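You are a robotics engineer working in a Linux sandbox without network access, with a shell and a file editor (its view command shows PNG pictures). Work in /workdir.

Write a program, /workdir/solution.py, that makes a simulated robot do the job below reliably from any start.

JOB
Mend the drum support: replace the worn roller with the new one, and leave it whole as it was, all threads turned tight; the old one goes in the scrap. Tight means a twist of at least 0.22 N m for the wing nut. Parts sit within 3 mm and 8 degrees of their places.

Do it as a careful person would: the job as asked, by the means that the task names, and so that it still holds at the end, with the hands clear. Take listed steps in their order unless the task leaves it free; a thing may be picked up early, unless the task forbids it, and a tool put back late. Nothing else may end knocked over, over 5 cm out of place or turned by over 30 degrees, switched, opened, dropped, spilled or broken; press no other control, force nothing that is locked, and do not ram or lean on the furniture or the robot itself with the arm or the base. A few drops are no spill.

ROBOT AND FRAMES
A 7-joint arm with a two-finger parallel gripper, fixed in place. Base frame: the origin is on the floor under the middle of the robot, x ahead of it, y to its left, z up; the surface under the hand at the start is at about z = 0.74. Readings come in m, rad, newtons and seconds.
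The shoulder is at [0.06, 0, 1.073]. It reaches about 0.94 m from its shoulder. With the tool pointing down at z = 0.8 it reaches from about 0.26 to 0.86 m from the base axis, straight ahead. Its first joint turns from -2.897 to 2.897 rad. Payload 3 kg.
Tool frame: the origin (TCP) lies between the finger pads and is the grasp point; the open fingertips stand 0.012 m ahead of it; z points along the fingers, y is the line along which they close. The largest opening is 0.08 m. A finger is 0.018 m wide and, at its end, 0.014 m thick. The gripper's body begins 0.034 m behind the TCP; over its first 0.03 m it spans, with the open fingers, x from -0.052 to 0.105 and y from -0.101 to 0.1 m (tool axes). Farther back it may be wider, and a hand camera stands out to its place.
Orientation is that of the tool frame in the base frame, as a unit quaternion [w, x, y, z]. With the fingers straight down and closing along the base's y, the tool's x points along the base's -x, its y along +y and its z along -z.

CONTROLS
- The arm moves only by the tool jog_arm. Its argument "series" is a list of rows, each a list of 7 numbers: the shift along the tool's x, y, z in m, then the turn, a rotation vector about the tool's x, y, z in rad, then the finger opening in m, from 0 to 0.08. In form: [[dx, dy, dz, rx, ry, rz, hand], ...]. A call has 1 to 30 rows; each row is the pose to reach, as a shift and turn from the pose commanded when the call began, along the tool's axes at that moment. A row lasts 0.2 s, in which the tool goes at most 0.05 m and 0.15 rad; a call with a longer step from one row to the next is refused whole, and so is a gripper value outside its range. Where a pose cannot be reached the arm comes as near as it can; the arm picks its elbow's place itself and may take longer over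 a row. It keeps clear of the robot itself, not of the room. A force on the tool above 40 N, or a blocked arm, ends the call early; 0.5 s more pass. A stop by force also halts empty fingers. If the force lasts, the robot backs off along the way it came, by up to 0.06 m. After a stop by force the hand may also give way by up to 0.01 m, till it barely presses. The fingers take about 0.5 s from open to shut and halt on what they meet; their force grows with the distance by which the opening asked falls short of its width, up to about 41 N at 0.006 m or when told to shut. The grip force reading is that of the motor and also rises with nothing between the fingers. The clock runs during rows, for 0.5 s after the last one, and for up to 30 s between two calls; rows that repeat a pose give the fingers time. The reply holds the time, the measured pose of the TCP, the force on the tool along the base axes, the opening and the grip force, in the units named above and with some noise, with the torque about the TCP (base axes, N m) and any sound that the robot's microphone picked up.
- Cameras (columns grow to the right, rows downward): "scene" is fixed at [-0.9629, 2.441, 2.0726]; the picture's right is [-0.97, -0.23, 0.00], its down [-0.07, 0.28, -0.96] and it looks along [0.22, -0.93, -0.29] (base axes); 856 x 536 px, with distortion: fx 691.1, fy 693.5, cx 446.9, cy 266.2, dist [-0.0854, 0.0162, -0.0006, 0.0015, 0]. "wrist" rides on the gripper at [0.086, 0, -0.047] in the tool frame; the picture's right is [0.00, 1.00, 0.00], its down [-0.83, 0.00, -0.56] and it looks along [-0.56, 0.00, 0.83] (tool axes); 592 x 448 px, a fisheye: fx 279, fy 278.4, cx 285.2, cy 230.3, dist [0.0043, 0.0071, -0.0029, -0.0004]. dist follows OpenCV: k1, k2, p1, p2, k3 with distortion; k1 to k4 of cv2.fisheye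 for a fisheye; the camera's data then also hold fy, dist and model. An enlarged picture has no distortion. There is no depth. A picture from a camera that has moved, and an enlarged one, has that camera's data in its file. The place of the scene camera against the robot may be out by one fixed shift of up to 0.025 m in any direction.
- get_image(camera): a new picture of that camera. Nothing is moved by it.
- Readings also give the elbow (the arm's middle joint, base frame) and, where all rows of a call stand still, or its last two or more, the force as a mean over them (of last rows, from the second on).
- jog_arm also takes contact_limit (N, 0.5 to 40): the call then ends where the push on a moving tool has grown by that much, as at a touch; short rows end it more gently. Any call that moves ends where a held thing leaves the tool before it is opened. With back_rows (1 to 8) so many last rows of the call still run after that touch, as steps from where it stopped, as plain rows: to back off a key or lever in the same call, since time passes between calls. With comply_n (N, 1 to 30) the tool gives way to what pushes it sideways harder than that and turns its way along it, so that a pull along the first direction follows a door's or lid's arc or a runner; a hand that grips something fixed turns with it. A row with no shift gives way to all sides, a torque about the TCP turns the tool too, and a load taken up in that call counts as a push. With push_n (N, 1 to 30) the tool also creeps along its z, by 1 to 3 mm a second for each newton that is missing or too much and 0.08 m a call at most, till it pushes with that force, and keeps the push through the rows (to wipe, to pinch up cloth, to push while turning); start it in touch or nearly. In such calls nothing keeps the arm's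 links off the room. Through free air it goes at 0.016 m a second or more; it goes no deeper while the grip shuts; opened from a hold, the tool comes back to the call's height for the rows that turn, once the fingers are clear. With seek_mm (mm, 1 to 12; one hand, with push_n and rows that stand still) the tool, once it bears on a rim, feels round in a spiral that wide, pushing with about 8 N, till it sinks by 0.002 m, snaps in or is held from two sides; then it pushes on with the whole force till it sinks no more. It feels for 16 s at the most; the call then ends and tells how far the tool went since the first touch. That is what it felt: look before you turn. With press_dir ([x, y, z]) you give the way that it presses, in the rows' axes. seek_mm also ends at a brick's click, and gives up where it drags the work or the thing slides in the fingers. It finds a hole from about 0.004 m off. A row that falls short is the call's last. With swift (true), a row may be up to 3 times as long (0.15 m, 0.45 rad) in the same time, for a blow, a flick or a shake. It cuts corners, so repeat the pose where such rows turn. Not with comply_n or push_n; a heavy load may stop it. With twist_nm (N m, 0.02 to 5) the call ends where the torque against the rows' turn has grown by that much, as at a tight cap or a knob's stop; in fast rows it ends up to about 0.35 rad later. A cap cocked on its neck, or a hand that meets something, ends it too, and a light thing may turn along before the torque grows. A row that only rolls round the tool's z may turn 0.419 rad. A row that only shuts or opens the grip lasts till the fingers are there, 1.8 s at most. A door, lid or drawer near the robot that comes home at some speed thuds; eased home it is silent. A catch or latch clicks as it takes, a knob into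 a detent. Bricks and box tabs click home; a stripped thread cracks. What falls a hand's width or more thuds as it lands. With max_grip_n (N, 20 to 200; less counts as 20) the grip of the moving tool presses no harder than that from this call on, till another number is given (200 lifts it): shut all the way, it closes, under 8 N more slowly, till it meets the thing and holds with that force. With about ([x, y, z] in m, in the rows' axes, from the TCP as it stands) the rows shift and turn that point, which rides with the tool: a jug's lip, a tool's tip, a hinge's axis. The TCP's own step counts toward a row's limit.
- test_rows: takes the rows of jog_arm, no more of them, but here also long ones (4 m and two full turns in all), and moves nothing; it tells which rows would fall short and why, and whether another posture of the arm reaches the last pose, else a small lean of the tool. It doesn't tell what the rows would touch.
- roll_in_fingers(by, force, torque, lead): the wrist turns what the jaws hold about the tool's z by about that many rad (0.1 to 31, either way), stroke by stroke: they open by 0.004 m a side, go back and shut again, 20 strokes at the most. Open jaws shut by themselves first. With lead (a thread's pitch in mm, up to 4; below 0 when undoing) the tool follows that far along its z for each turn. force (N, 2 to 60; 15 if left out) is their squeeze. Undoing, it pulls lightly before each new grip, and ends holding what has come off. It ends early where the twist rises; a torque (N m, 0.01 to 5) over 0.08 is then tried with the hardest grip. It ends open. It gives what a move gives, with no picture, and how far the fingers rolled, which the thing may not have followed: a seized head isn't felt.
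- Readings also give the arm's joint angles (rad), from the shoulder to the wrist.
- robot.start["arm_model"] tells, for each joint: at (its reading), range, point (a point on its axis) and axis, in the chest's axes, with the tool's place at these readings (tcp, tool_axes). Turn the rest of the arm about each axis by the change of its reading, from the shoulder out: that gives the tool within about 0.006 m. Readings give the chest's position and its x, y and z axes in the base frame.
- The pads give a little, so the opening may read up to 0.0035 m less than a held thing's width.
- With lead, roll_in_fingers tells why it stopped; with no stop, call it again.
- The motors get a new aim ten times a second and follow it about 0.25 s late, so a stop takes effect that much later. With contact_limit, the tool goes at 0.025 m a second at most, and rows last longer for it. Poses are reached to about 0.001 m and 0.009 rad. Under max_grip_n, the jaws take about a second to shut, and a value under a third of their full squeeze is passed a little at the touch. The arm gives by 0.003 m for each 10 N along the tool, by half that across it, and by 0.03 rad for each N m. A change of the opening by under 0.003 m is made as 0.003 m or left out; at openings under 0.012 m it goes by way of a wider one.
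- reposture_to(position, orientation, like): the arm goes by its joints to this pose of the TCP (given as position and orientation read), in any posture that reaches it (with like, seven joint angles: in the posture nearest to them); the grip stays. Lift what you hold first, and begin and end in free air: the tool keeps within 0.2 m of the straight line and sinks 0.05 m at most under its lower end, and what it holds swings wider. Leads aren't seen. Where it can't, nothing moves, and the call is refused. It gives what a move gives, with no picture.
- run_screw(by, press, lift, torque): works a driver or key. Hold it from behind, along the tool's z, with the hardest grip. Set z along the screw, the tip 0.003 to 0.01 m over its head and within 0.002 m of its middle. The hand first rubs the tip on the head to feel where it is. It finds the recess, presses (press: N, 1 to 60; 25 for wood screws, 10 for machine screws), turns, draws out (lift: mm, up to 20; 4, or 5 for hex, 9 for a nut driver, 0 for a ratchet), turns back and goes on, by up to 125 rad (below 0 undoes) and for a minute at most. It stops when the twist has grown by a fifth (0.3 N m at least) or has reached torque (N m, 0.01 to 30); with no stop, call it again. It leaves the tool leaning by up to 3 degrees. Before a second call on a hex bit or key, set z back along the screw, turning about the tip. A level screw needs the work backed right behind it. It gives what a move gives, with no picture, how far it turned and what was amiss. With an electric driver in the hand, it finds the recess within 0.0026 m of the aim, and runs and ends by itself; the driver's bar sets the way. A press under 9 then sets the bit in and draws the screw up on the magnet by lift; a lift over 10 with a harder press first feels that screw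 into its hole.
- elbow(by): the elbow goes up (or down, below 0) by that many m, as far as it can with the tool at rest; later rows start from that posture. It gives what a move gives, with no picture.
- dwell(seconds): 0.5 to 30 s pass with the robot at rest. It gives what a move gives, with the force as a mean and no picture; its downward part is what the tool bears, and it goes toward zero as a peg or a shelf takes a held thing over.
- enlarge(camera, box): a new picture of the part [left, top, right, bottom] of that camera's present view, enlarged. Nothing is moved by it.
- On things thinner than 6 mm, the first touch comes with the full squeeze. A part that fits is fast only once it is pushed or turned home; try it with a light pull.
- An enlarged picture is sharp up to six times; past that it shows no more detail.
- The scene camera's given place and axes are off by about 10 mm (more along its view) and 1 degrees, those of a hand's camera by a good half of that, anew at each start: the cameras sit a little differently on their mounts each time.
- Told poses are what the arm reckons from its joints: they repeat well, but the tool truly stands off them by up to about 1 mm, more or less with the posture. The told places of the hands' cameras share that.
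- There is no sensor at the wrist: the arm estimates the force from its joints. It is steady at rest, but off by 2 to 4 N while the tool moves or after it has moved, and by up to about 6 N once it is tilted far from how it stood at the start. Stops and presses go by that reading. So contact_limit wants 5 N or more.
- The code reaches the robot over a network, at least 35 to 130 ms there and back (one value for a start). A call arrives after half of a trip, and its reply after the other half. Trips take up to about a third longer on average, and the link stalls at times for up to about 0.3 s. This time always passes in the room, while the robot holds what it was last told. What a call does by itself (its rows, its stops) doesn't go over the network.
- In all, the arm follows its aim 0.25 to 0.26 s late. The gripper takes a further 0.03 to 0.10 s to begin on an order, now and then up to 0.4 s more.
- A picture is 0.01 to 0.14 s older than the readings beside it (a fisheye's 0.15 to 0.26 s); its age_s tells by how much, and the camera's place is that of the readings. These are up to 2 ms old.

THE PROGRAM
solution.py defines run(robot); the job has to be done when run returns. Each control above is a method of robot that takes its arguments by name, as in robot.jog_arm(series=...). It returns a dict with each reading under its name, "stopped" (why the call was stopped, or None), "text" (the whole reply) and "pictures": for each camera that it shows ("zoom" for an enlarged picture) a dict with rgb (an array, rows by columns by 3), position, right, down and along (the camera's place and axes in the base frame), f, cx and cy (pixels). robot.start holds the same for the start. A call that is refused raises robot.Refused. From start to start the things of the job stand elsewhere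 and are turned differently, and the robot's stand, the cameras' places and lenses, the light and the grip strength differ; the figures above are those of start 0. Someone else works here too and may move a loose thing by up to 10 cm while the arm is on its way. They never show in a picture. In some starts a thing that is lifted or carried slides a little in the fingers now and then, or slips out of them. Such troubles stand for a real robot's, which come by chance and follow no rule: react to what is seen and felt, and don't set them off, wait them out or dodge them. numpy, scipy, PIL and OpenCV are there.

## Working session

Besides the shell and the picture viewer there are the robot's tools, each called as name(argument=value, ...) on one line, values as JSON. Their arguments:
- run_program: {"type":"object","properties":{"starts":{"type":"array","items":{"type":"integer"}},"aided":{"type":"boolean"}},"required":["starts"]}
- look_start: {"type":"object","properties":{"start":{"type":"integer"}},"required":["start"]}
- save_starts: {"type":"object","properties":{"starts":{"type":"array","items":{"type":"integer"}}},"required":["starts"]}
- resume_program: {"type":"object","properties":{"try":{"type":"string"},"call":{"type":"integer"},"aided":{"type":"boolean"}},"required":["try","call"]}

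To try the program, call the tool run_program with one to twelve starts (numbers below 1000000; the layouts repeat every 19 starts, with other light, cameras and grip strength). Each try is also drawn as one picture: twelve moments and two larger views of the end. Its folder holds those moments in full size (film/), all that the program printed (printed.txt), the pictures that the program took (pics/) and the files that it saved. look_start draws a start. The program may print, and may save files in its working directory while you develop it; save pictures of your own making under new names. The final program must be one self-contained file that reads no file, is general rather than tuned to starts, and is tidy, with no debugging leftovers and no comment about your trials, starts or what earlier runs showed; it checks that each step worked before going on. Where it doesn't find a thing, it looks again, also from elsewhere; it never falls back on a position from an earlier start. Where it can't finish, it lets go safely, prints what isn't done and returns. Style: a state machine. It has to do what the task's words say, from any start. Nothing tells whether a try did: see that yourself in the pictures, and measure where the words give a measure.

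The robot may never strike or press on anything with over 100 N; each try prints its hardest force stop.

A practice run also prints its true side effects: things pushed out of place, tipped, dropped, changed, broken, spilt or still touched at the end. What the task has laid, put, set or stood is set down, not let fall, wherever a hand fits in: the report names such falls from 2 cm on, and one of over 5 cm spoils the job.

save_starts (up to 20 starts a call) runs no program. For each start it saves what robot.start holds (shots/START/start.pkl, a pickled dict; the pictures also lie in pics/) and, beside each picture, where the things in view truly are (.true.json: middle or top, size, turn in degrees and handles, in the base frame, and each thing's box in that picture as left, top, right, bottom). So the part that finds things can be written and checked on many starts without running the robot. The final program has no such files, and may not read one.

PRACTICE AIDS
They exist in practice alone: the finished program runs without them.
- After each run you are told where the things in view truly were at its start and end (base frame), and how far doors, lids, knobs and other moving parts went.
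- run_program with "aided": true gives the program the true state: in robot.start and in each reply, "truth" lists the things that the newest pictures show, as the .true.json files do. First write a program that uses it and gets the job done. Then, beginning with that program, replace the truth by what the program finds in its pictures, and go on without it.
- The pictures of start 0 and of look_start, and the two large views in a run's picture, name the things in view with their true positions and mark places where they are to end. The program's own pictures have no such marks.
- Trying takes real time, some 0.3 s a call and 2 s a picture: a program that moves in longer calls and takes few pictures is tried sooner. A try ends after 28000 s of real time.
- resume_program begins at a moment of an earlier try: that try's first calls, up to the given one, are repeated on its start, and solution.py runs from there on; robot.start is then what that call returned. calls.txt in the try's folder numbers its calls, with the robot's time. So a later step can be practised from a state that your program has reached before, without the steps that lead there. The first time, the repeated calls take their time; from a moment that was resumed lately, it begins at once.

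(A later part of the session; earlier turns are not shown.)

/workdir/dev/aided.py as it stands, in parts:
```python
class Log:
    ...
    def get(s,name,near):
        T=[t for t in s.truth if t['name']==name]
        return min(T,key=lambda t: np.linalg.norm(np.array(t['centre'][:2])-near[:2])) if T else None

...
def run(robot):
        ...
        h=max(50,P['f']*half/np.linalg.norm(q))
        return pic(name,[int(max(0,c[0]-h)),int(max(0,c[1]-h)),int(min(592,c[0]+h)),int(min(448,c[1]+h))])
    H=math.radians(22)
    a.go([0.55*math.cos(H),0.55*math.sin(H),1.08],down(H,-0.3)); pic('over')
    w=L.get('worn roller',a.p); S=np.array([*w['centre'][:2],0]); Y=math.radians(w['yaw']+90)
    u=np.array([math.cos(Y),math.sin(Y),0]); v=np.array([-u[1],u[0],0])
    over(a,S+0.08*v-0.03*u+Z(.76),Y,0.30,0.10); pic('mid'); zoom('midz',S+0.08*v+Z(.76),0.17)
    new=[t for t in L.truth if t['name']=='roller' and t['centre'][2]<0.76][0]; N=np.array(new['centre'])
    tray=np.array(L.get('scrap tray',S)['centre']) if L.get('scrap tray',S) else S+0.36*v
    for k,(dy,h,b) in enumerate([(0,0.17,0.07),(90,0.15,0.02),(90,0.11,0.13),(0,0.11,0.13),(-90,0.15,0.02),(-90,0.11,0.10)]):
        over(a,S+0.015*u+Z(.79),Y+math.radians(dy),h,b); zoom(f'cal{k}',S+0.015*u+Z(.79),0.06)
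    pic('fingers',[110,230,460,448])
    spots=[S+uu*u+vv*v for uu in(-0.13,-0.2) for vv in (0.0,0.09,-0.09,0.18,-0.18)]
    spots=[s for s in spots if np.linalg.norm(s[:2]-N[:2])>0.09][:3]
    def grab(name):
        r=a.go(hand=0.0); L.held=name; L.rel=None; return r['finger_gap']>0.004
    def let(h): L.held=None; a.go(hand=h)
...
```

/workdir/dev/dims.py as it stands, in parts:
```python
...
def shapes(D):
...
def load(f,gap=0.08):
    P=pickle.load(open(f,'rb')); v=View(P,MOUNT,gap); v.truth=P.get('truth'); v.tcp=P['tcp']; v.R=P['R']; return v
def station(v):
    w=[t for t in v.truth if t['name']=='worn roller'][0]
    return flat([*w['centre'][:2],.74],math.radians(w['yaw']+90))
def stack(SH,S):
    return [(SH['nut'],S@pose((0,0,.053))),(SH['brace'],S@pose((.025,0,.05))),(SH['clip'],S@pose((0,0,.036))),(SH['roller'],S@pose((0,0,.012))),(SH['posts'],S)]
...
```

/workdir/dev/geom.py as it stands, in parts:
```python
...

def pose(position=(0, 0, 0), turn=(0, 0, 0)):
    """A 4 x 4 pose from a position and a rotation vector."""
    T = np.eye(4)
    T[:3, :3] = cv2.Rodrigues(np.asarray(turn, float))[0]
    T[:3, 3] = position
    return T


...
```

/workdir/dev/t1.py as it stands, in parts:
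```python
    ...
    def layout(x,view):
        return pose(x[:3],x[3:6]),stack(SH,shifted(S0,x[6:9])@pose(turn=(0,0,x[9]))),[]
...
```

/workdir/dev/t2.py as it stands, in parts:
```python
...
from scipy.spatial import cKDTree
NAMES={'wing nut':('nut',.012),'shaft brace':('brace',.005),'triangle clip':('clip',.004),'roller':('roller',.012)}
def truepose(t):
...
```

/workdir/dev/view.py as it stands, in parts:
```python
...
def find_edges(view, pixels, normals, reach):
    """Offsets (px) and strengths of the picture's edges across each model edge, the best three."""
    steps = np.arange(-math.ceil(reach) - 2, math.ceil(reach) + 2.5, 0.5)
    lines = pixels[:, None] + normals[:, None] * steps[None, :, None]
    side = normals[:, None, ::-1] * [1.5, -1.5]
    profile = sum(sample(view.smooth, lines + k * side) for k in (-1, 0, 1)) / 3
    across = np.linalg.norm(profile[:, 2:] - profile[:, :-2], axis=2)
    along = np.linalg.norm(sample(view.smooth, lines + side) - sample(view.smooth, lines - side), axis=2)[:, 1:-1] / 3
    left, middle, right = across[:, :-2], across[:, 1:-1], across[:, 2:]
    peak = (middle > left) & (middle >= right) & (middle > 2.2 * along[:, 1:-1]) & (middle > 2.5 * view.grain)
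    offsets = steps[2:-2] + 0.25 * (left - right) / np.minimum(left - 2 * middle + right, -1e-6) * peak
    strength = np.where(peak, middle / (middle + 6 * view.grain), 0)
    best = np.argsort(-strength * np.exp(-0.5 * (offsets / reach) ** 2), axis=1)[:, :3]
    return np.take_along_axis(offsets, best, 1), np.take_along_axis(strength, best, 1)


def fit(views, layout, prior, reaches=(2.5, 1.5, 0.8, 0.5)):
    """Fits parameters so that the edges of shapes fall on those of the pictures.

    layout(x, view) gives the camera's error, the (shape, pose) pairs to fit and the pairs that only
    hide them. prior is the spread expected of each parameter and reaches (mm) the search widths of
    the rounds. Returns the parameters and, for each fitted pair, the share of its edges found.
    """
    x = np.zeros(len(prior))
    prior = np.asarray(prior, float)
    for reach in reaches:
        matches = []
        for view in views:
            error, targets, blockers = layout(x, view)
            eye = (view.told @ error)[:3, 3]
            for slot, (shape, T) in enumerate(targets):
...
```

View /tmp/o.png

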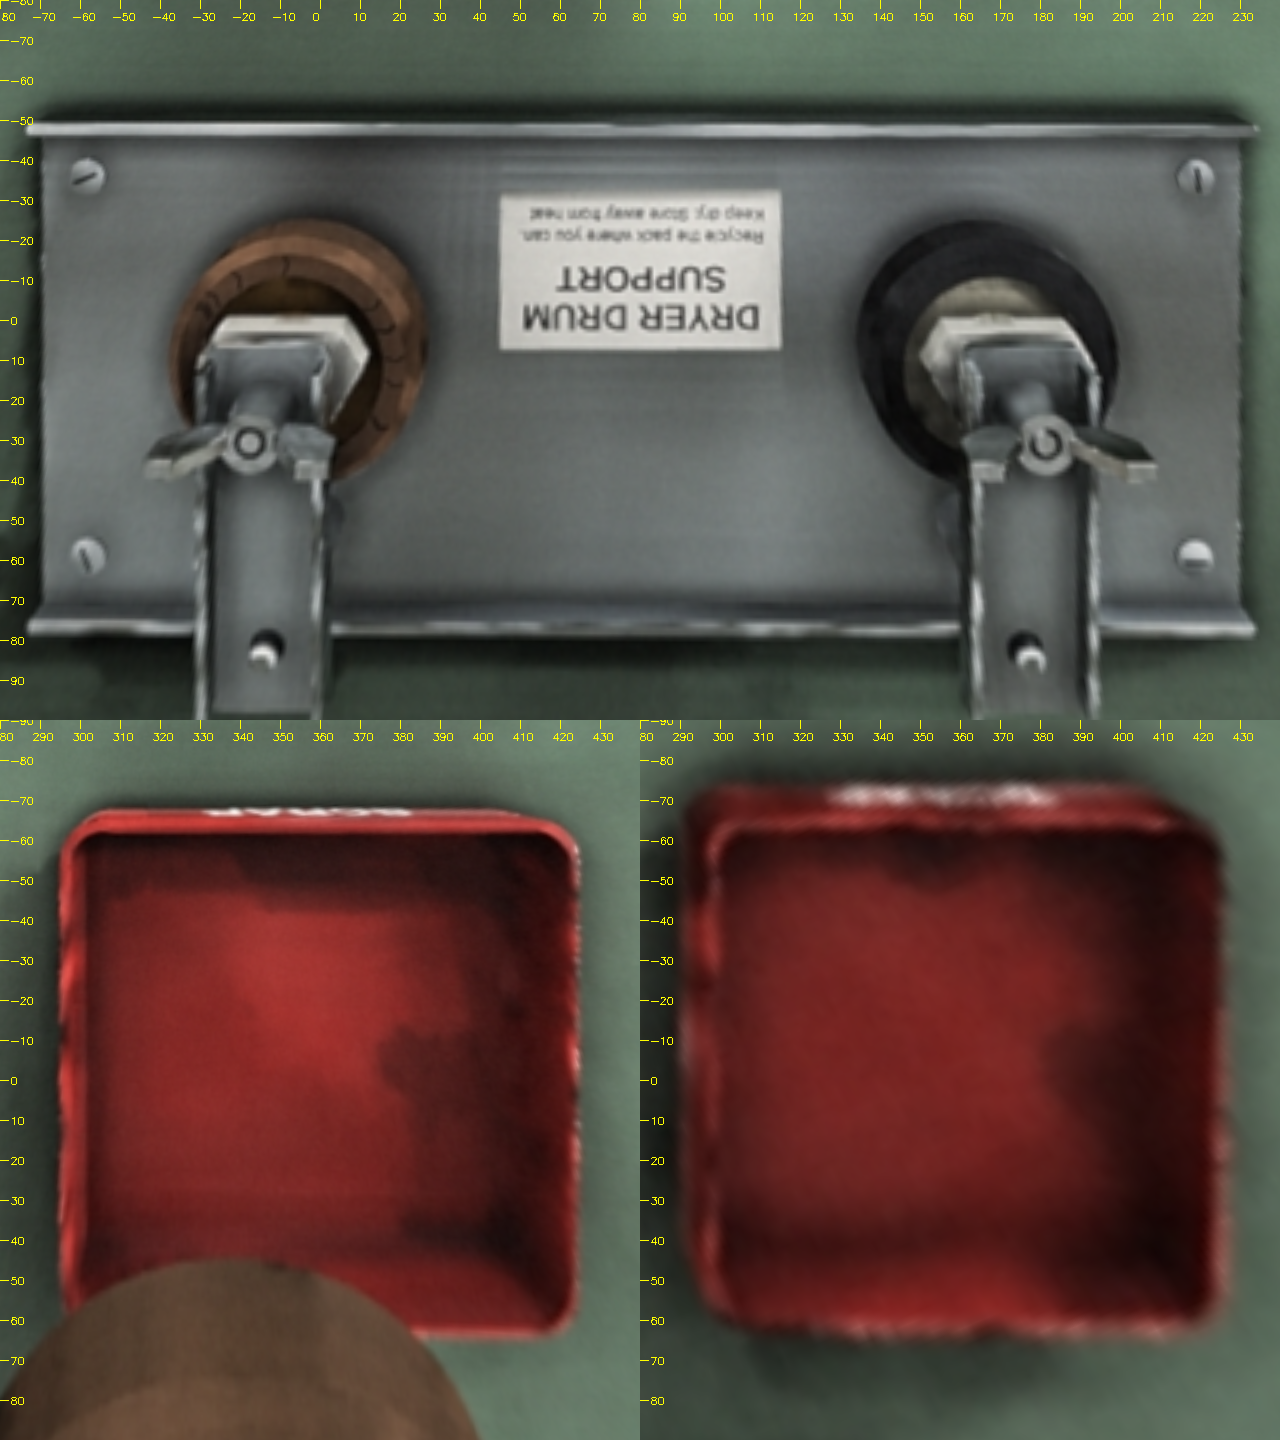

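View /workdir/runs/011_start4/film.png

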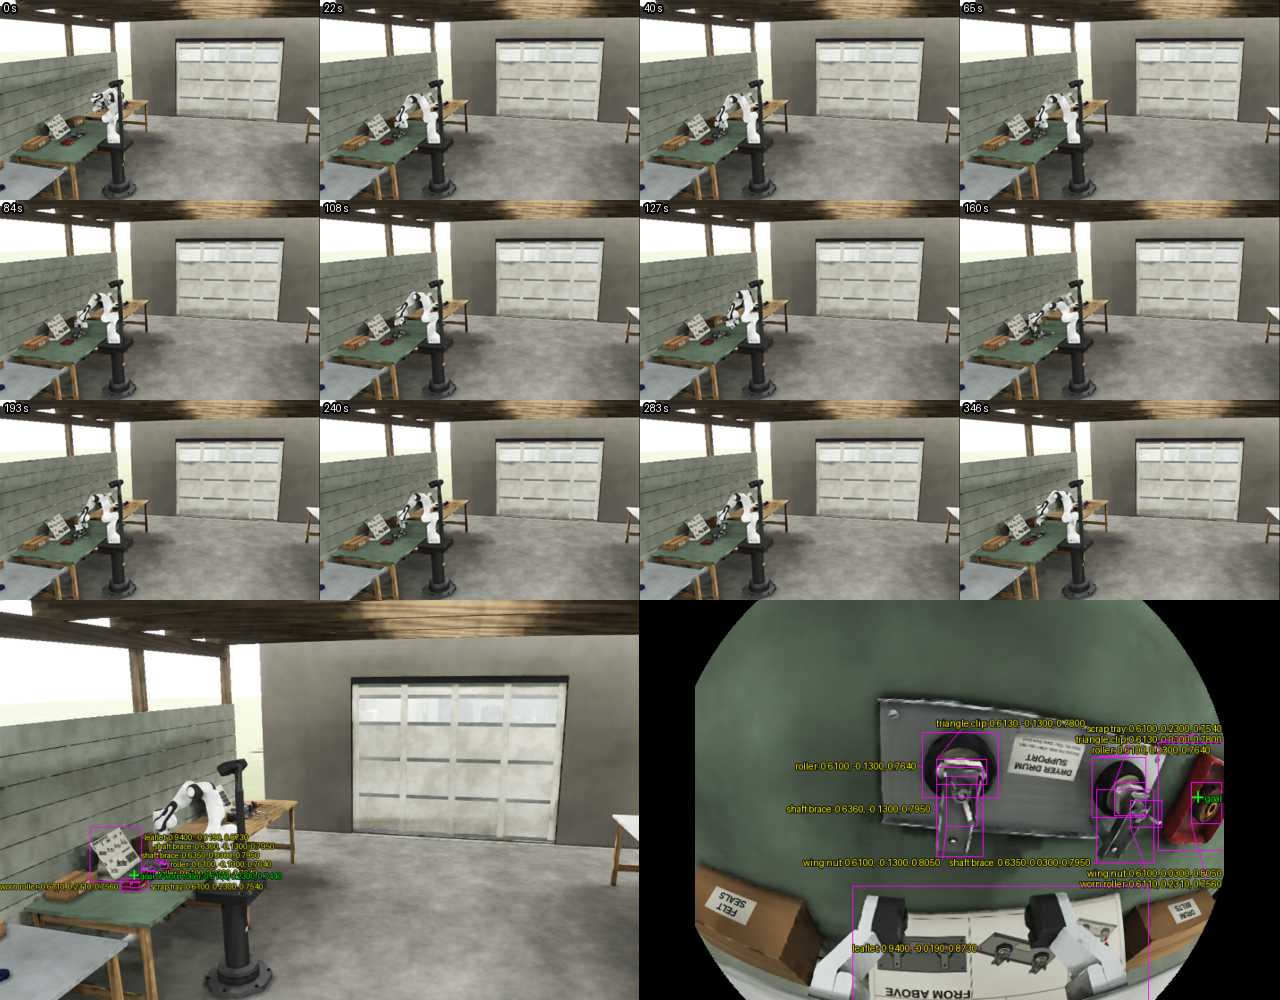

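```bash
cd /workdir; mkdir -p src; cat > src/1_geom.py <<'E'
"""Replaces the worn roller of the drum support and puts it in the scrap tray.

The hand camera finds things by matching the edges of their known shapes. A state machine moves
one part at a time and looks at it again afterwards; a part that has been moved, has slipped or
has not gone home is found anew and handled again.
"""
import itertools
import math
from dataclasses import dataclass
from functools import lru_cache

import cv2
import numpy as np
from scipy.optimize import least_squares
from scipy.spatial import ConvexHull
from scipy.spatial.transform import Rotation

MM = 0.001
DEG = math.pi / 180
UP = np.array([0.0, 0.0, 1.0])
TABLE = 0.74


# ---------------------------------------------------------------- poses

def pose(position=(0, 0, 0), turn=(0, 0, 0)):
    """A 4 x 4 pose from a position and a rotation vector."""
    T = np.eye(4)
    T[:3, :3] = cv2.Rodrigues(np.array(turn, float))[0]
    T[:3, 3] = position
    return T


def flat(position, yaw):
    return pose(position, yaw * UP)


def spun(yaw):
    return pose(turn=yaw * UP)


def inv(T):
    return np.linalg.inv(T)


def apply(T, points):
    return np.asarray(points) @ T[:3, :3].T + T[:3, 3]


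def shifted(T, shift):
    return pose(shift) @ T


def turned(T, turn):
    """T turned about its own origin by a rotation vector in the base's axes."""
    return pose(T[:3, 3], turn) @ shifted(T, -T[:3, 3])


def at_height(T, z):
    return shifted(T, (z - T[2, 3]) * UP)


def rotvec(T):
    return Rotation.from_matrix(T[:3, :3]).as_rotvec()


def yaw_of(T):
    return math.atan2(T[1, 0], T[0, 0])


def tilt_of(T):
    return math.acos(np.clip(T[2, 2], -1, 1))


def wrap(angle, period=2 * math.pi):
    return (angle + period / 2) % period - period / 2


def unit(v):
    return v / np.maximum(np.linalg.norm(v, axis=-1, keepdims=True), 1e-12)


def apart(a, b):
    """The level distance between two points."""
    return math.hypot(a[0] - b[0], a[1] - b[1])


def swing(a, b):
    """The least rotation vector that takes the direction a to b."""
    axis = np.cross(a + [0, 1e-9, 0], b)
    return unit(axis) * math.atan2(np.linalg.norm(axis), a @ b)


def levelled(T):
    return turned(T, swing(T[:3, 2], UP))


# ---------------------------------------------------------------- shapes

def box(x0, x1, y0, y1, z0, z1):
    return [(x, y, z) for x in (x0, x1) for y in (y0, y1) for z in (z0, z1)]


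def circle(radius, z, x=0.0, y=0.0, sides=32):
    angles = np.arange(sides) * 2 * math.pi / sides
    return [(x + radius * math.cos(a), y + radius * math.sin(a), z) for a in angles]


def lathe(profile, x=0.0, y=0.0, sides=24):
    return [point for radius, z in profile for point in circle(radius, z, x, y, sides)]


class Shape:
    """Convex solids, and loops on their upper and lower faces, all given in mm.

    Kept are the solids' planes and points along all edges, with the faces that meet there.
    """

    def __init__(self, solids, upper=(), lower=(), spacing=1.0):
        self.corners = np.vstack(solids) * MM
        self.middle = (self.corners.min(0) + self.corners.max(0)) / 2
        self.radius = np.linalg.norm(self.corners - self.middle, axis=1).max()
        self.planes = []
        edges = []
        for points in solids:
            hull = ConvexHull(np.array(points) * MM)
            self.planes.append(np.unique(hull.equations.round(7), axis=0))
            normals = hull.equations[:, :3]
            for i, neighbours in enumerate(hull.neighbors):
                for k, j in enumerate(neighbours):
                    if j > i and normals[i] @ normals[j] < 0.9999:
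                        a, b = hull.points[np.delete(hull.simplices[i], k)]
                        edges.append((a, b, normals[i], normals[j], normals[i] @ normals[j] > 0.95))
        for loops, face in ((upper, UP), (lower, -UP)):
            for loop in loops:
                loop = np.array(loop) * MM
                edges += [(a, b, face, face, False) for a, b in zip(loop, np.roll(loop, 1, 0))]
        rows = []
        for a, b, face1, face2, smooth in edges:
            length = np.linalg.norm(b - a)
            n = max(1, round(length / (spacing * MM) + 0.01))
            rows += [(*(a + (b - a) * (k + 0.5) / n), *(b - a) / length, *face1, *face2, smooth) for k in range(n)]
        rows = np.array(rows)
        self.points, self.tangents, self.face1, self.face2 = np.split(rows[:, :12], 4, axis=1)
        self.smooth = rows[:, 12] > 0

    def hides(self, points, eye):
        """Which of the points lie behind this shape, seen from the eye (all in its own frame)."""
        hidden = np.zeros(len(points), bool)
        near = np.linalg.norm(np.cross(unit(points - eye), self.middle - eye), axis=1) < self.radius
        points = points[near]
        for planes in self.planes if len(points) else ():
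            start = points @ planes[:, :3].T + planes[:, 3] + 0.15 * MM
            slope = (eye - points) @ planes[:, :3].T
            crossing = -start / np.where(abs(slope) < 1e-12, 1e-12, slope)
            enter = np.where(slope < 0, crossing, 0).max(1)
            leave = np.where(slope >= 0, crossing, 1).min(1)
            hidden[near] |= enter < leave
        return hidden

    def outline(self, eye):
        """Indices of the edge points that show from the eye."""
        sight = eye - self.points
        front1, front2 = (self.face1 * sight).sum(1) > 0, (self.face2 * sight).sum(1) > 0
        shown = np.flatnonzero(np.where(self.smooth, front1 != front2, front1 | front2))
        return shown[~self.hides(self.points[shown], eye)]

    def distance(self, points):
        """About how far the points lie outside the shape; below zero inside."""
        return np.min([(points @ p[:, :3].T + p[:, 3]).max(1) for p in self.planes], axis=0)


def clearance(bodies, others):
    """About the least distance between two lists of (shape, pose) pairs; below zero they overlap."""
    least = math.inf
    for (a, A), (b, B) in itertools.product(bodies, others):
        if np.linalg.norm(apply(A, a.middle) - apply(B, b.middle)) < a.radius + b.radius + 0.03:
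            least = min(least, a.distance(apply(inv(A) @ B, b.points[::3])).min(),
                        b.distance(apply(inv(B) @ A, a.points[::3])).min())
    return least


def lowest(shape, T):
    return apply(T, shape.corners)[:, 2].min()


def highest(shape, T):
    return apply(T, shape.corners)[:, 2].max()
E
cat > src/2_things.py <<'E'


# ---------------------------------------------------------------- the things of the job

def holed(solids, circles, spacing=1.0):
    """A shape with circles (radius, lower z, upper z, x) on both of its faces."""
    return Shape(solids, [circle(r, top, x) for r, _, top, x in circles],
                 [circle(r, foot, x) for r, foot, _, x in circles], spacing)


WING = [(4.5, 5.9), (15, 11.4), (17.8, 14.4), (17.8, 22.9), (11.8, 22.9), (4.5, 12.7)]
NUT = holed([lathe([(7.05, 0), (6.05, 12.7)])]
            + [[(x, side * y, z) for y, z in WING for x in (-1.7, 1.7)] for side in (-1, 1)],
            [(3.3, 0, 12.7, 0)])
BRACE = holed([box(-39, 39, -12.6, 12.6, 0, 2.3), box(-36, 36, 11, 13, 0, 9.4), box(-36, 36, -13, -11, 0, 9.4)],
              [(3.6, 0, 2.3, -25), (3.6, 0, 2.3, 25)])
CLIP = holed([[apply(spun(k * 120 * DEG), corner) for k in range(3) for corner in box(18.5, 18.5, -4.7, 4.7, 0, 7.6)]],
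             [(6.3, 0, 7.6, 0)])
ROLLER = holed([lathe([(26.1, 2.7), (29.1, 5.8), (29.1, 18.2), (26.1, 21.3)], sides=48),
                lathe([(12.1, 0), (12.1, 24)], sides=32)],
               [(21.05, 2.7, 21.3, 0), (6.3, 0, 24, 0)])
POSTS = Shape([lathe([(6, 3.4), (6, 50)], 50), lathe([(3, 50), (3, 56.6), (1.8, 57.8)], 50),
               lathe([(6, 12), (6, 49), (5, 50)]), lathe([(3, 50), (3, 64.7), (2, 65.7)])])
PLATE = Shape([box(-50, 72, -150, 150, 0, 3.4), box(-51, -48.5, -150, 150, 0, 11), box(71, 73.5, -150, 150, 0, 11)],
              [[(-32.5, -35, 3.4), (7.5, -35, 3.4), (7.5, 35, 3.4), (-32.5, 35, 3.4)]]
              + [circle(4.5, 3.4, x, y, 12) for x in (-36, 59) for y in (-138.5, 138.5)], spacing=2.5)
TRAY = Shape([box(-64.5, 64.5, -64.5, 64.5, 0, 4)]
             + [apply(spun(k * 90 * DEG), box(61.5, 64.5, -56, 56, 0, 28)) for k in range(4)], spacing=2.5)
CAMERA_BOX = Shape([box(30, 112, -22, 22, -100, -38)], spacing=4)

STATIONS = [pose((0, -0.08, 0)), pose((0, 0.08, 0))]
SEATS = {ROLLER: pose((0, 0, 0.012)), CLIP: pose((0, 0, 0.036)),
         BRACE: pose((0.025, 0, 0.05)), NUT: pose((0, 0, 0.053))}


@lru_cache(maxsize=None)
def hand(gap_mm):
    """The gripper's body and fingers in the tool frame."""
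    inner = gap_mm / 2
    finger = [box(-9, 9, inner, inner + 14, -10, 12),
              box(-9, 9, inner + 3, inner + 14, -10, -10) + box(-10, 10, inner + 8, inner + 28, -34, -34)]
    fingers = [np.multiply(piece, (1, side, 1)) for piece in finger for side in (-1, 1)]
    return Shape(fingers + [box(-32, 32, -102, 102, -64, -34), box(-52, 40, -60, 60, -200, -60)], spacing=1.5)
E
cat > src/3_view.py <<'E'


# ---------------------------------------------------------------- pictures

class View:
    """A picture of the hand camera; error is the camera's true pose in its told one."""

    def __init__(self, picture, error, fingers=()):
        self.rgb = picture["rgb"]
        self.told = np.eye(4)
        self.told[:3] = np.column_stack([picture[k] for k in ("right", "down", "along", "position")])
        self.error = error
        self.fingers = list(fingers)
        self.focal = np.array([picture["f"], picture.get("fy", picture["f"])])
        self.centre = np.array([picture["cx"], picture["cy"]])
        self.dist = picture["dist"] if picture.get("model") == "fisheye" else None
        self.smooth = cv2.GaussianBlur(np.sqrt(self.rgb.astype(np.float32) + 8), (0, 0), 0.9)
        steps = np.linalg.norm(np.diff(self.smooth[::4], axis=1), axis=2)
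        self.grain = max(0.012, float(np.percentile(steps[steps > 0], 40)))

    @property
    def eye(self):
        return (self.told @ self.error)[:3, 3]

    def project(self, points):
        p = apply(inv(self.told @ self.error), points)
        if self.dist is None:
            return p[..., :2] / np.maximum(p[..., 2:], 1e-4) * self.focal + self.centre
        radius = np.linalg.norm(p[..., :2], axis=-1, keepdims=True) + 1e-12
        angle = np.arctan2(radius, p[..., 2:])
        bent = angle * (1 + sum(k * angle ** (2 * i + 2) for i, k in enumerate(self.dist)))
        return p[..., :2] * bent / radius * self.focal + self.centre

    def inside(self, pixels, margin=3):
        height, width = self.rgb.shape[:2]
        within = ((pixels >= margin) & (pixels < np.array([width, height]) - 1 - margin)).all(-1)
        return within if self.dist is None else within & (np.linalg.norm(pixels - self.centre, axis=-1) < width / 2.08)

    def scale(self, point):
        """Pixels to the mm at this point."""
        return self.focal[0] * MM / np.linalg.norm(point - self.eye)

    def edges(self, shape, T, others):
        """Indices of the edge points of a shape at T that neither the fingers nor the others hide."""
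        shown = shape.outline(apply(inv(T), self.eye))
        for other, where in others + self.fingers:
            if where is not T:
                back = inv(where)
                shown = shown[~other.hides(apply(back @ T, shape.points[shown]), apply(back, self.eye))]
        return shown


def sample(image, pixels):
    pixels = np.float32(pixels).clip(-1e4, 1e4)
    return cv2.remap(image, pixels[..., 0], pixels[..., 1], cv2.INTER_LINEAR, borderMode=cv2.BORDER_REPLICATE)


def grid(centre, axis):
    """Points of a level square round the centre, by x and y."""
    return np.stack(np.meshgrid(axis, axis, [0.0], indexing="ij"), -1)[:, :, 0] + centre


def edge_maps(view, points, cell, count=12):
    """For each of count directions, how much more of an edge runs that way than others at the points."""
    pixels = view.project(points)
    along_x, along_y = np.gradient(sample(view.smooth, pixels), axis=(0, 1))
    slope = along_x + 1j * along_y
    faint = 3 * view.grain * min(1.5, view.scale(points.mean((0, 1))) * cell / MM)
    field = (slope ** 2).sum(2) / ((abs(slope) ** 2).sum(2) + faint ** 2) * view.inside(pixels)
    maps = np.float32([np.maximum(0, -(field * np.exp(-2j * math.pi * k / count)).real) ** 2 for k in range(count)])
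    maps = np.array([cv2.GaussianBlur(m, (0, 0), 1.3) for m in maps])
    return np.pad(maps - maps.mean(0), ((0, 0), (1, 1), (1, 1)))


def search(view, group, starts, radius, cell, others=()):
    """Slides a group of (shape, pose) pairs about level from each start pose.

    Returns the poses at which its edges match those of the picture, the best first.
    """
    centre, eye = starts[0][:3, 3], view.eye
    half = radius + 1.5 * max(shape.radius for shape, _ in group) + 0.01
    maps = edge_maps(view, grid(centre, np.arange(-half, half, cell / 2)), cell / 2)
    shifts = np.arange(-round(radius / cell), round(radius / cell) + 1) * cell

    def cast(points):
        stretch = (eye[2] - centre[2]) / (eye[2] - points[:, 2:])
        return eye[:2] + (points[:, :2] - eye[:2]) * stretch - centre[:2] + half, stretch

    peaks = []
    for start in starts:
        placed = [(shape, start @ T) for shape, T in group]
        shown = [(shape, T, view.edges(shape, T, placed + list(others))) for shape, T in placed]
        points = np.vstack([apply(T, shape.points[i]) for shape, T, i in shown])
        tangents = np.vstack([shape.tangents[i] @ T[:3, :3].T for shape, T, i in shown])
        if len(points) < 20:
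            continue
        every = slice(None, None, max(1, len(points) // 120))
        spots, stretch = cast(points[every])
        way = cast(points[every] + tangents[every] * MM)[0] - spots
        bins = np.round(np.arctan2(way[:, 1], way[:, 0]) / math.pi * len(maps)).astype(int) % len(maps)
        rows, columns = (np.round((spots[:, [k]] + stretch * shifts) * 2 / cell + 1).astype(int)
                         .clip(0, maps.shape[1] - 1) for k in (0, 1))
        score = sum(maps[k][r][:, c] for k, r, c in zip(bins, rows, columns)) / len(bins)
        for i, j in np.argwhere((score == cv2.dilate(score, np.ones((9, 9)))) & (score > 0.5 * score.max())):
            peaks.append((score[i, j], shifted(start, (shifts[i], shifts[j], 0))))
    return sorted(peaks, key=lambda peak: -peak[0])


def find_edges(view, pixels, normals, reach):
    """Offsets (px) and strengths of the picture's edges across each model edge, the best three."""
    steps = np.arange(-math.ceil(reach) - 2, math.ceil(reach) + 2.5, 0.5)
    lines = pixels[:, None] + normals[:, None] * steps[None, :, None]
    side = normals[:, None, ::-1] * [1.5, -1.5]
    before, on, after = (sample(view.smooth, lines + k * side) for k in (-1, 0, 1))
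    profile = (before + on + after) / 3
    across = np.linalg.norm(profile[:, 2:] - profile[:, :-2], axis=2)
    along = np.linalg.norm(after - before, axis=2)[:, 2:-2] / 3
    left, middle, right = across[:, :-2], across[:, 1:-1], across[:, 2:]
    peak = (middle > left) & (middle >= right) & (middle > 2.2 * along) & (middle > 2.5 * view.grain)
    offsets = steps[2:-2] + 0.25 * (left - right) / np.minimum(left - 2 * middle + right, -1e-6) * peak
    strength = np.where(peak, middle / (middle + 6 * view.grain), 0)
    best = np.argsort(-strength * np.exp(-0.5 * (offsets / reach) ** 2), axis=1)[:, :3]
    return np.take_along_axis(offsets, best, 1), np.take_along_axis(strength, best, 1)


def fit(views, layout, spread, others=(), reaches=(2.5, 1.5, 0.8, 0.5)):
    """Fits parameters so that the edges of shapes fall on those of the pictures.

    layout(x) gives the (shape, pose) pairs to fit, and may set the views' camera error. spread is
    what is expected of each parameter and reaches (mm) are the search widths of the rounds.
    Returns the parameters and, for each view, the share of the edges that were found.
    """
    spread = np.asarray(spread, float)
    x = np.zeros(len(spread))
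    for reach in reaches:
        matches = []
        targets = layout(x)
        for (number, view), (slot, (shape, T)) in itertools.product(enumerate(views), enumerate(targets)):
            shown = view.edges(shape, T, targets + list(others))
            points, scale = apply(T, shape.points[shown]), view.scale(apply(T, shape.middle))
            pixels = view.project(points)
            ahead = view.project(points + shape.tangents[shown] @ T[:3, :3].T * 0.1 * MM) - pixels
            keep = view.inside(pixels) & (np.linalg.norm(ahead, axis=1) > 0.03 * scale)
            if keep.sum() > 15:
                normals = unit(ahead[keep])[:, ::-1] * [1, -1]
                offsets, strength = find_edges(view, pixels[keep], normals, max(2.0, reach * scale))
                found = (pixels[keep] * normals).sum(1)[:, None] + offsets
                matches.append((view, slot, shape.points[shown[keep]], normals, found, strength,
                                np.full(len(found), scale), np.full(len(found), number)))
        if not matches:
            return x, np.zeros(len(views))

        def across(x):
            placed = layout(x)
            return np.concatenate([(view.project(apply(placed[slot][1], points)) * normals).sum(1)
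                                   for view, slot, points, normals, *_ in matches])

        found, strength, scale, numbers = (np.concatenate([m[k] for m in matches]) for k in (4, 5, 6, 7))
        start, at, scale = x, across(x), scale[:, None]
        slope = np.column_stack([(across(x + 1e-3 * step) - at) * 1e3 for step in np.diag(spread)]) / scale
        for width in np.linspace(0.7, 0.35, 6) * reach:
            miss = (found - at[:, None]) / scale - (slope @ ((x - start) / spread))[:, None]
            pull = strength * np.exp(-0.5 * (miss / np.maximum(width, 0.6 / scale)) ** 2)
            pull = pull / np.maximum(pull.sum(1, keepdims=True), 1)
            weight, stiffness = pull.sum(1), 4 * width ** 2
            normal = slope.T @ (slope * weight[:, None]) + stiffness * np.eye(len(x))
            x = x + spread * np.linalg.solve(normal, slope.T @ (pull * miss).sum(1) - stiffness * x / spread)
    hit = ((abs(miss) < np.maximum(0.35, 1.0 / scale)) & (strength > 0)).any(1)
    return x, np.bincount(numbers, hit, len(views)) / np.maximum(1, np.bincount(numbers, minlength=len(views)))


LOOSE = [3 * MM] * 3 + [6 * DEG] * 3
STANDING = [3 * MM, 3 * MM, 0.1 * MM, 0.1 * DEG, 0.1 * DEG, 6 * DEG]


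def refine(views, group, T, spread, others=(), reaches=(2.5, 1.5, 0.8, 0.5)):
    """The pose near T at which a group fits the views, and the least share of its edges found."""
    def moved(x):
        return shifted(turned(T, x[3:]), x[:3])

    x, shares = fit(views, lambda x: [(shape, moved(x) @ where) for shape, where in group], spread, others, reaches)
    return moved(x), shares.min()
E
cat > dev/lib.py <<'E'
import pickle,glob,json,time,sys,os,re
for _f in sorted(glob.glob('/workdir/src/[1-9]_*.py')): exec(compile(open(_f).read(),_f,'exec'))
def loadv(f,err=None,gap=None):
    P=pickle.load(open(f,'rb')); T=np.eye(4); T[:3,:3]=P['R']; T[:3,3]=P['tcp']
    v=View(P,np.eye(4) if err is None else err,[(hand(round(1000*P.get('gap',gap or 0.08))),T)]); v.truth=P.get('truth'); v.tool=T; return v
def truestation(v):
    w=[t for t in v.truth if t['name']=='worn roller'][0]
    return flat([*w['centre'][:2],.74],math.radians(w['yaw']+90))
NAMES={'wing nut':(NUT,.012),'shaft brace':(BRACE,.005),'triangle clip':(CLIP,.004),'roller':(ROLLER,.012),'worn roller':(ROLLER,.012),'scrap tray':(TRAY,.014)}
def truepose(t):
    k,h=NAMES[t['name']]; T=flat([*t['centre'][:2],t['centre'][2]-h],math.radians(t['yaw']+90))
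    if k is CLIP: T=T@pose((-.003,0,0))
    return k,T
def draw(v,targets,others=(),zoom=1,col=(0,255,255)):
    im=cv2.resize(v.rgb[...,::-1],None,fx=zoom,fy=zoom,interpolation=cv2.INTER_CUBIC)
    for sh,T in targets:
        i=v.edges(sh,T,list(targets)+list(others))
        for p in v.project(apply(T,sh.points[i])):
            if abs(p).max()<5000: cv2.circle(im,(int(((p[0]+.5)*zoom-.5)*16),int(((p[1]+.5)*zoom-.5)*16)),12,col,-1,cv2.LINE_AA,4)
    return im
def mont(ims,cols,w=592,path='/tmp/m.png'):
    ims=[cv2.resize(i,(w,int(i.shape[0]*w/i.shape[1])),interpolation=cv2.INTER_AREA) for i in ims]; h=max(i.shape[0] for i in ims)
    ims=[np.pad(i,((0,h-i.shape[0]),(0,0),(0,0))) for i in ims]; ims+=[ims[0]*0]*(-len(ims)%cols)
    cv2.imwrite(path,np.vstack([np.hstack(ims[k:k+cols]) for k in range(0,len(ims),cols)]))
E
cat > dev/s1.py <<'E'
exec(open('/workdir/dev/lib.py').read())
SUP=[(PLATE,np.eye(4))]+[(s,st@SEATS[s]) for st in STATIONS for s in (ROLLER,BRACE)]
ims=[]
for run in sorted(glob.glob('runs/011_*')):
    v=loadv(run+'/01_over.pkl'); S=truestation(v)@inv(STATIONS[0]); t=time.time()
    pk=search(v,SUP,[flat((.6,.23,TABLE),a*DEG) for a in range(-90,135,3)],.42,.005)
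    def d(T): return np.round([*(T[:2,3]-S[:2,3])*1000,wrap(yaw_of(T)-yaw_of(S))/DEG]).astype(int)
    far=[p for p in pk if apart(p[1][:3,3],S[:3,3])>.05]
    print(run[5:],round(time.time()-t,1),[(round(float(s),3),d(T)) for s,T in pk[:2]+far[:1]])
    ims.append(draw(v,[(s,pk[0][1]@T) for s,T in SUP]))
mont(ims,3)
E
python3 dev/s1.py
```

```text
011_start13 1.2 [(0.207, array([-7,  2,  0])), (0.195, array([-7,  2, -3])), (0.126, array([213,  77,   9]))]
011_start2 1.2 [(0.219, array([-10,   5,   0])), (0.206, array([-10,   5,   3])), (0.146, array([-15, 165,   3]))]
011_start3 1.2 [(0.186, array([-11, -13,  -3])), (0.175, array([ -6, -13,   3])), (0.136, array([199, 112,  15]))]
011_start4 1.2 [(0.149, array([ 0, 10,  3])), (0.146, array([-5, 10,  0])), (0.133, array([ -5, 170,   0]))]
011_start5 1.2 [(0.168, array([-5,  0,  0])), (0.164, array([0, 0, 3])), (0.146, array([-10, 155,   6]))]
011_start7 1.2 [(0.227, array([-5,  0,  0])), (0.209, array([-5,  0,  3])), (0.142, array([ -5, 160,   0]))]
011_start8 1.2 [(0.19, array([-2, -3,  0])), (0.177, array([-2, -3, -3])), (0.111, array([   8, -133,  -78]))]
011_start9 1.2 [(0.193, array([-12, -22,  -3])), (0.183, array([-12, -17,   0])), (0.127, array([268,  23,   6]))]
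```

```bash
cd /workdir; cat > dev/s2.py <<'E'
exec(open('/workdir/dev/lib.py').read())
SUP=[(PLATE,np.eye(4))]+[(s,st@SEATS[s]) for st in STATIONS for s in (ROLLER,BRACE)]
ERR=pickle.load(open('dev/err.pkl','rb'))
ims=[]
for run in sorted(glob.glob('runs/011_*')):
  for f in('/02_mid.pkl','/03_midz.pkl'):
    v=loadv(run+f); S=truestation(v)@inv(STATIONS[0]); t=time.time()
    pk=search(v,SUP,[turned(S,a*DEG*UP) for a in range(-90,90,3)],.2,.003)
    def d(T): return np.round([*(T[:3,3]-S[:3,3])*1000,wrap(yaw_of(T)-yaw_of(S))/DEG]).astype(int)
    far=[p for p in pk if apart(p[1][:3,3],S[:3,3])>.05]
    R=[refine([v],SUP,T,[.005]*3+[.02]*3,reaches=(5,3,2,1)) for s,T in pk[:1]+far[:1]]
    print(run[5:],round(time.time()-t,1),[(round(float(s),3),d(T)) for s,T in pk[:1]+far[:1]],[(d(T),round(q,2)) for T,q in R])
  ims.append(draw(v,[(s,R[0][0]@T) for s,T in SUP],zoom=2)[300:1000])
mont(ims[:4],2,900)
E
python3 dev/s2.py | sed 's/array//g;s/np.float64//g'
```

```text
011_start13 1.1 [(0.32, ([ 0, -3,  0, -3])), (0.173, ([-114,  105,    0,    6]))] [(([ 0, -5,  7,  0]), (0.65)), (([-116,  109,   -3,    4]), (0.32))]
011_start13 1.1 [(0.365, ([ 0, -3,  0,  0])), (0.174, ([ 114, -117,    0,    3]))] [(([-1, -4,  6,  0]), (0.72)), (([ 113, -116,    3,    2]), (0.47))]
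011_start2 1.1 [(0.347, ([-6,  3,  0,  0])), (0.183, ([ -6, 162,   0,   0]))] [(([-3,  4, -1,  0]), (0.61)), (([ -4, 165,  -4,   2]), (0.36))]
011_start2 1.0 [(0.377, ([-3,  3,  0,  0])), (0.156, ([  3, 165,   0,  -6]))] [(([-3,  4, -1,  0]), (0.63)), (([  2, 164,  -2,  -3]), (0.4))]
011_start3 1.1 [(0.344, ([-6, -6,  0,  0])), (0.172, ([-120,  102,    0,    3]))] [(([-3, -1, -5,  0]), (0.58)), (([-120,  110,   -7,    4]), (0.32))]
011_start3 1.0 [(0.355, ([-6, -3,  0,  0])), (0.18, ([ 105, -117,    0,    0]))] [(([-3, -1, -5,  0]), (0.65)), (([ 109, -115,   -5,    0]), (0.43))]
011_start4 1.1 [(0.31, ([3, 6, 0, 0])), (0.165, ([  0, 168,   0,   0]))] [(([3, 7, 4, 0]), (0.59)), (([  2, 168,   4,   0]), (0.34))]
011_start4 1.1 [(0.355, ([3, 9, 0, 0])), (0.145, ([   9, -153,    0,    6]))] [(([3, 8, 3, 0]), (0.65)), (([   8, -152,   -1,    3]), (0.35))]
011_start5 1.1 [(0.343, ([ 0, -3,  0, -3])), (0.169, ([  3, 153,   0,   0]))] [(([ 4, -4, -3, -2]), (0.54)), (([  6, 157,  -2,   0]), (0.35))]
011_start5 1.1 [(0.346, ([ 0, -3,  0, -3])), (0.146, ([  9, 156,   0,  -6]))] [(([ 4, -4, -3, -2]), (0.5)), (([ 11, 156,  -5,  -4]), (0.37))]
011_start7 1.1 [(0.317, ([-3,  3,  0,  0])), (0.174, ([-12, 156,   0,   6]))] [(([ 0,  1, -1,  1]), (0.64)), (([-10, 162,  -3,   7]), (0.35))]
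011_start7 1.1 [(0.359, ([-3,  3,  0,  0])), (0.144, ([   6, -162,    0,    6]))] [(([1, 2, 0, 0]), (0.69)), (([   5, -158,   -1,    3]), (0.42))]
011_start8 1.1 [(0.294, ([6, 0, 0, 0])), (0.126, ([-111,  102,    0,    6]))] [(([6, 1, 3, 0]), (0.59)), (([-112,  103,    4,    5]), (0.26))]
011_start8 1.1 [(0.335, ([6, 0, 0, 0])), (0.141, ([ 123, -111,    0,    3]))] [(([6, 0, 3, 0]), (0.65)), (([ 121, -112,   -1,    0]), (0.53))]
011_start9 1.1 [(0.333, ([ -6, -15,   0,   0])), (0.207, ([-123,   90,    0,    6]))] [(([ -4, -11,  -5,   0]), (0.56)), (([-124,   96,   -4,    6]), (0.33))]
011_start9 1.1 [(0.371, ([ -6, -15,   0,   0])), (0.157, ([  96, -129,    0,   -6]))] [(([ -4, -12,  -4,   0]), (0.63)), (([  99, -128,    4,   -4]), (0.33))]
```

View /tmp/m.png

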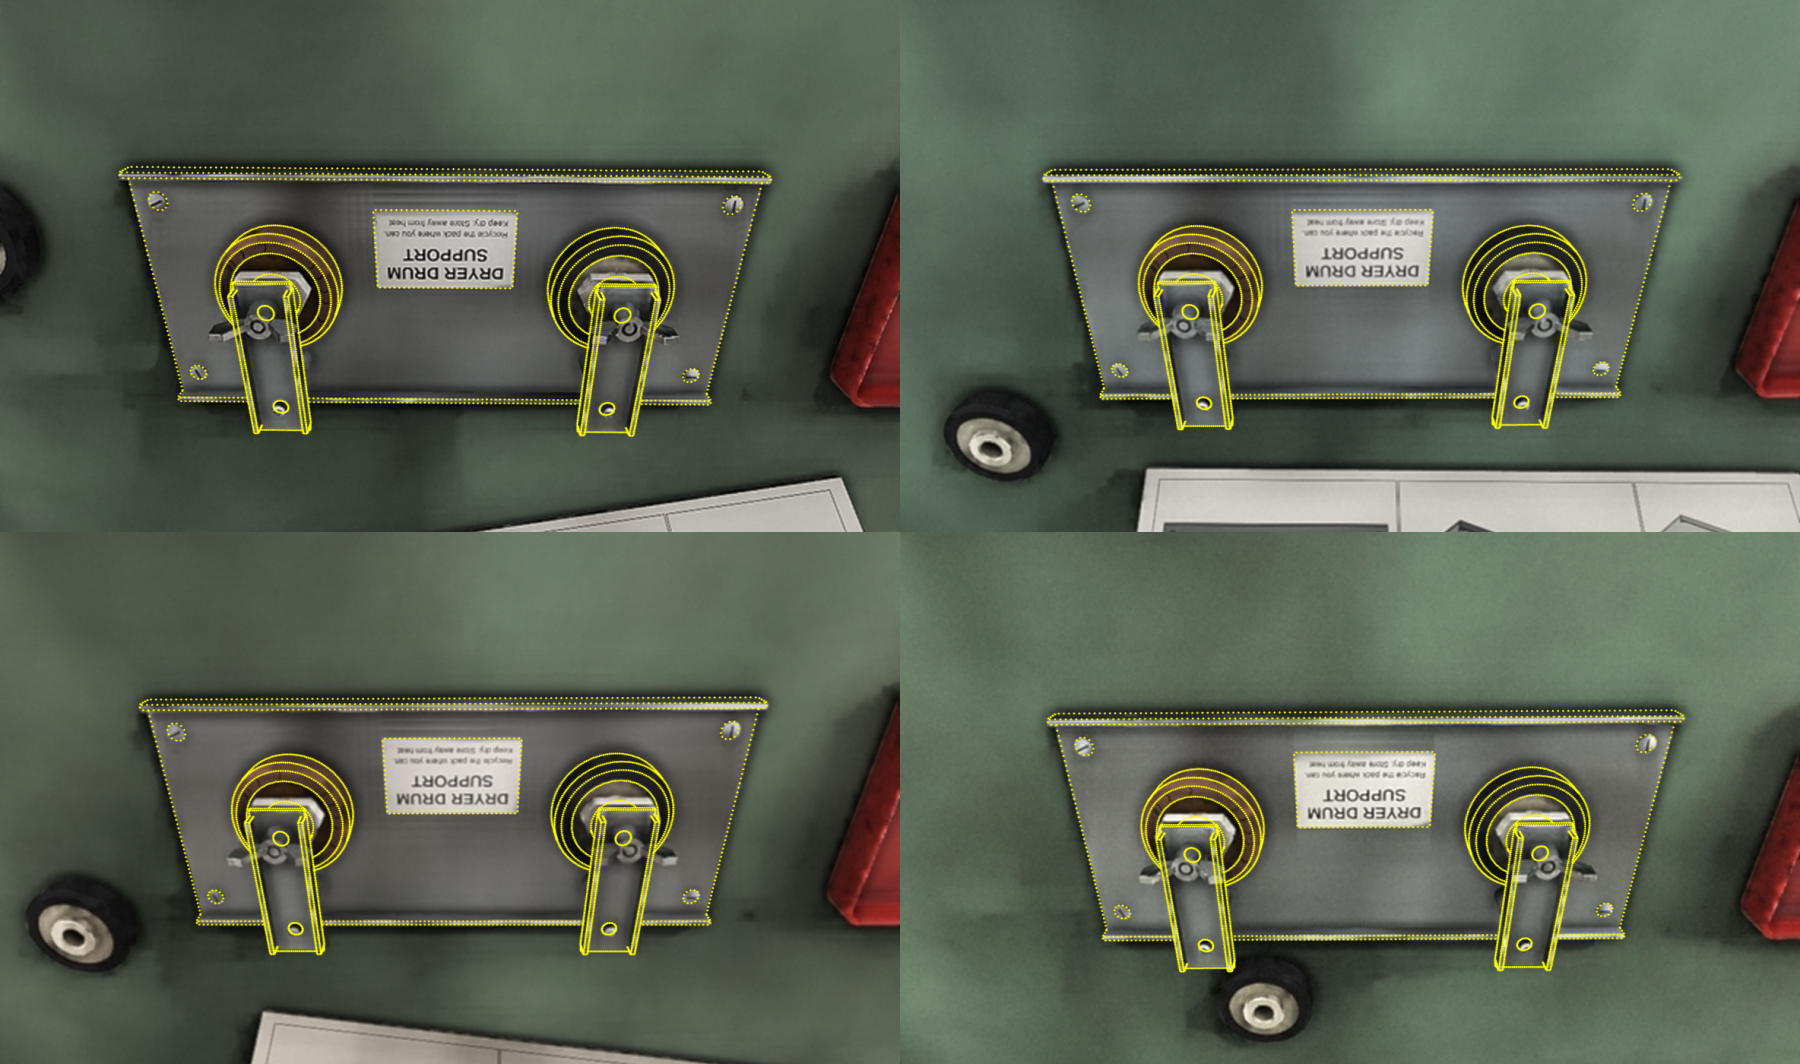

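```bash
cd /workdir; cat > dev/s3.py <<'E'
exec(open('/workdir/dev/lib.py').read())
ERR=pickle.load(open('dev/err.pkl','rb'))
for run in sorted(glob.glob('runs/011_*')):
  if run.endswith('9'): continue
  for kind,rad,cell in(('find',.14,.0015),('fine',.02,.001)):
   out=[]
   for f,name,step,per in zip(sorted(glob.glob(run+f'/*_{kind}.pkl')),('roller','triangle clip','shaft brace','wing nut'),(360,10,6,10),(360,120,180,180)):
    v=loadv(f,ERR[run]); t=time.time()
    c=[t_ for t_ in v.truth if t_['name']==name and t_['centre'][2]<.755]
    if not c: continue
    sh,S=truepose(c[0]); G=[(sh,np.eye(4))]
    pk=search(v,G,[flat(S[:3,3]+[.0102,.0053,0],a*DEG) for a in range(0,per,step)],rad,cell)
    near=[p for p in pk if apart(p[1][:3,3],S[:3,3])<.004]; far=[p for p in pk if apart(p[1][:3,3],S[:3,3])>.01] or [pk[-1]]
    R=[refine([v],G,T,STANDING) for s,T in (near[0],far[0])]
    out.append(f'{name[-4:]} {near[0][0]:.2f}/{far[0][0]:.2f} q{R[0][1]:.2f}/{R[1][1]:.2f} {((R[0][0]-S)[:2,3]*1000).round(1)}')
   print(run[14:],kind,' | '.join(out),round(time.time()-t,1))
E
python3 dev/s3.py
```

```text
13 find ller 0.37/0.37 q0.77/0.77 [-2.  2.] | clip 0.51/0.18 q0.77/0.23 [-0.3  1. ] | race 0.38/0.32 q0.83/0.29 [-1.6  0.4] |  nut 0.27/0.30 q0.67/0.34 [-0.3  0.9] 0.2
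13 fine ller 0.30/0.17 q0.73/0.39 [0.1 2. ] | clip 0.40/0.11 q0.94/0.29 [-0.8  1.5] | race 0.38/0.12 q0.96/0.34 [-0.3  2.1] |  nut 0.27/0.08 q0.93/0.37 [-0.3  2.1] 0.1
2 find ller 0.40/0.40 q0.79/0.79 [-0.1 -0.8] | clip 0.55/0.21 q0.82/0.31 [-0.5 -1. ] | race 0.39/0.30 q0.77/0.29 [-1.   0.3] |  nut 0.18/0.25 q0.57/0.24 [0.2 0.4] 0.2
2 fine ller 0.33/0.33 q0.83/0.83 [ 0.1 -0.1] | clip 0.44/0.13 q0.96/0.23 [1.3 0.1] | race 0.45/0.19 q0.94/0.57 [ 0.3 -0. ] |  nut 0.24/0.05 q0.90/0.27 [0.5 0. ] 0.1
3 find ller 0.35/0.18 q0.69/0.23 [-0.9 -1.3] | clip 0.52/0.20 q0.78/0.25 [-1.1 -1.5] | race 0.36/0.33 q0.74/0.39 [ 0.  -2.1] |  nut 0.19/0.28 q0.44/0.18 [-0.5 -1.3] 0.2
3 fine ller 0.35/0.35 q0.87/0.87 [ 0.3 -0.5] | clip 0.42/0.12 q0.94/0.31 [ 1.1 -0.3] | race 0.40/0.13 q0.94/0.38 [0.3 0.3] |  nut 0.26/0.09 q0.87/0.34 [0.1 0.1] 0.1
4 find ller 0.31/0.31 q0.74/0.74 [2.7 1.6] | clip 0.49/0.20 q0.75/0.34 [ 0.7 -0.1] | race 0.45/0.29 q0.87/0.43 [ 0.7 -0.6] |  nut 0.18/0.21 q0.62/0.22 [0.4 0.4] 0.2
4 fine ller 0.24/0.24 q0.64/0.64 [ 3.2 -0.1] | clip 0.22/0.11 q0.81/0.28 [3.7 0.3] | race 0.44/0.19 q0.95/0.64 [1.9 1.2] |  nut 0.23/0.10 q0.87/0.44 [1.8 0.3] 0.1
5 find ller 0.40/0.40 q0.82/0.82 [ 0.6 -0.4] | clip 0.51/0.18 q0.83/0.47 [ 0.  -0.2] | race 0.37/0.30 q0.77/0.32 [-1.4 -0.5] |  nut 0.20/0.25 q0.59/0.15 [-0.5 -0.2] 0.2
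5 fine ller 0.37/0.37 q0.87/0.87 [ 1.1 -1.5] | clip 0.43/0.10 q0.79/0.28 [ 0.7 -0.6] | race 0.44/0.08 q0.89/0.32 [ 0.4 -0.2] |  nut 0.20/0.06 q0.88/0.20 [1.  0.2] 0.1
7 find ller 0.37/0.37 q0.77/0.77 [-0.3  0.6] | clip 0.52/0.16 q0.76/0.21 [-0.2  0.7] | race 0.41/0.29 q0.81/0.31 [-2.   1.3] |  nut 0.22/0.24 q0.52/0.34 [-0.2  0.5] 0.2
7 fine ller 0.34/0.34 q0.84/0.84 [0.6 0.5] | clip 0.37/0.12 q0.95/0.38 [ 2.8 -0.1] | race 0.46/0.20 q0.95/0.59 [-0.5  1.2] |  nut 0.24/0.05 q0.90/0.27 [1.3 0.2] 0.1
8 find ller 0.32/0.32 q0.72/0.72 [-0.4 -1.8] | clip 0.48/0.14 q0.83/0.15 [-0.9 -0.5] | race 0.33/0.24 q0.83/0.51 [-1.2  0.6] |  nut 0.16/0.16 q0.58/0.24 [-1. -0.] 0.2
8 fine ller 0.25/0.25 q0.79/0.79 [-0.1 -0.5] | clip 0.35/0.08 q0.96/0.23 [-0.1 -0.1] | race 0.33/0.10 q0.95/0.51 [-0.2  0.1] |  nut 0.23/0.07 q0.91/0.44 [ 0.2 -0.8] 0.1
```

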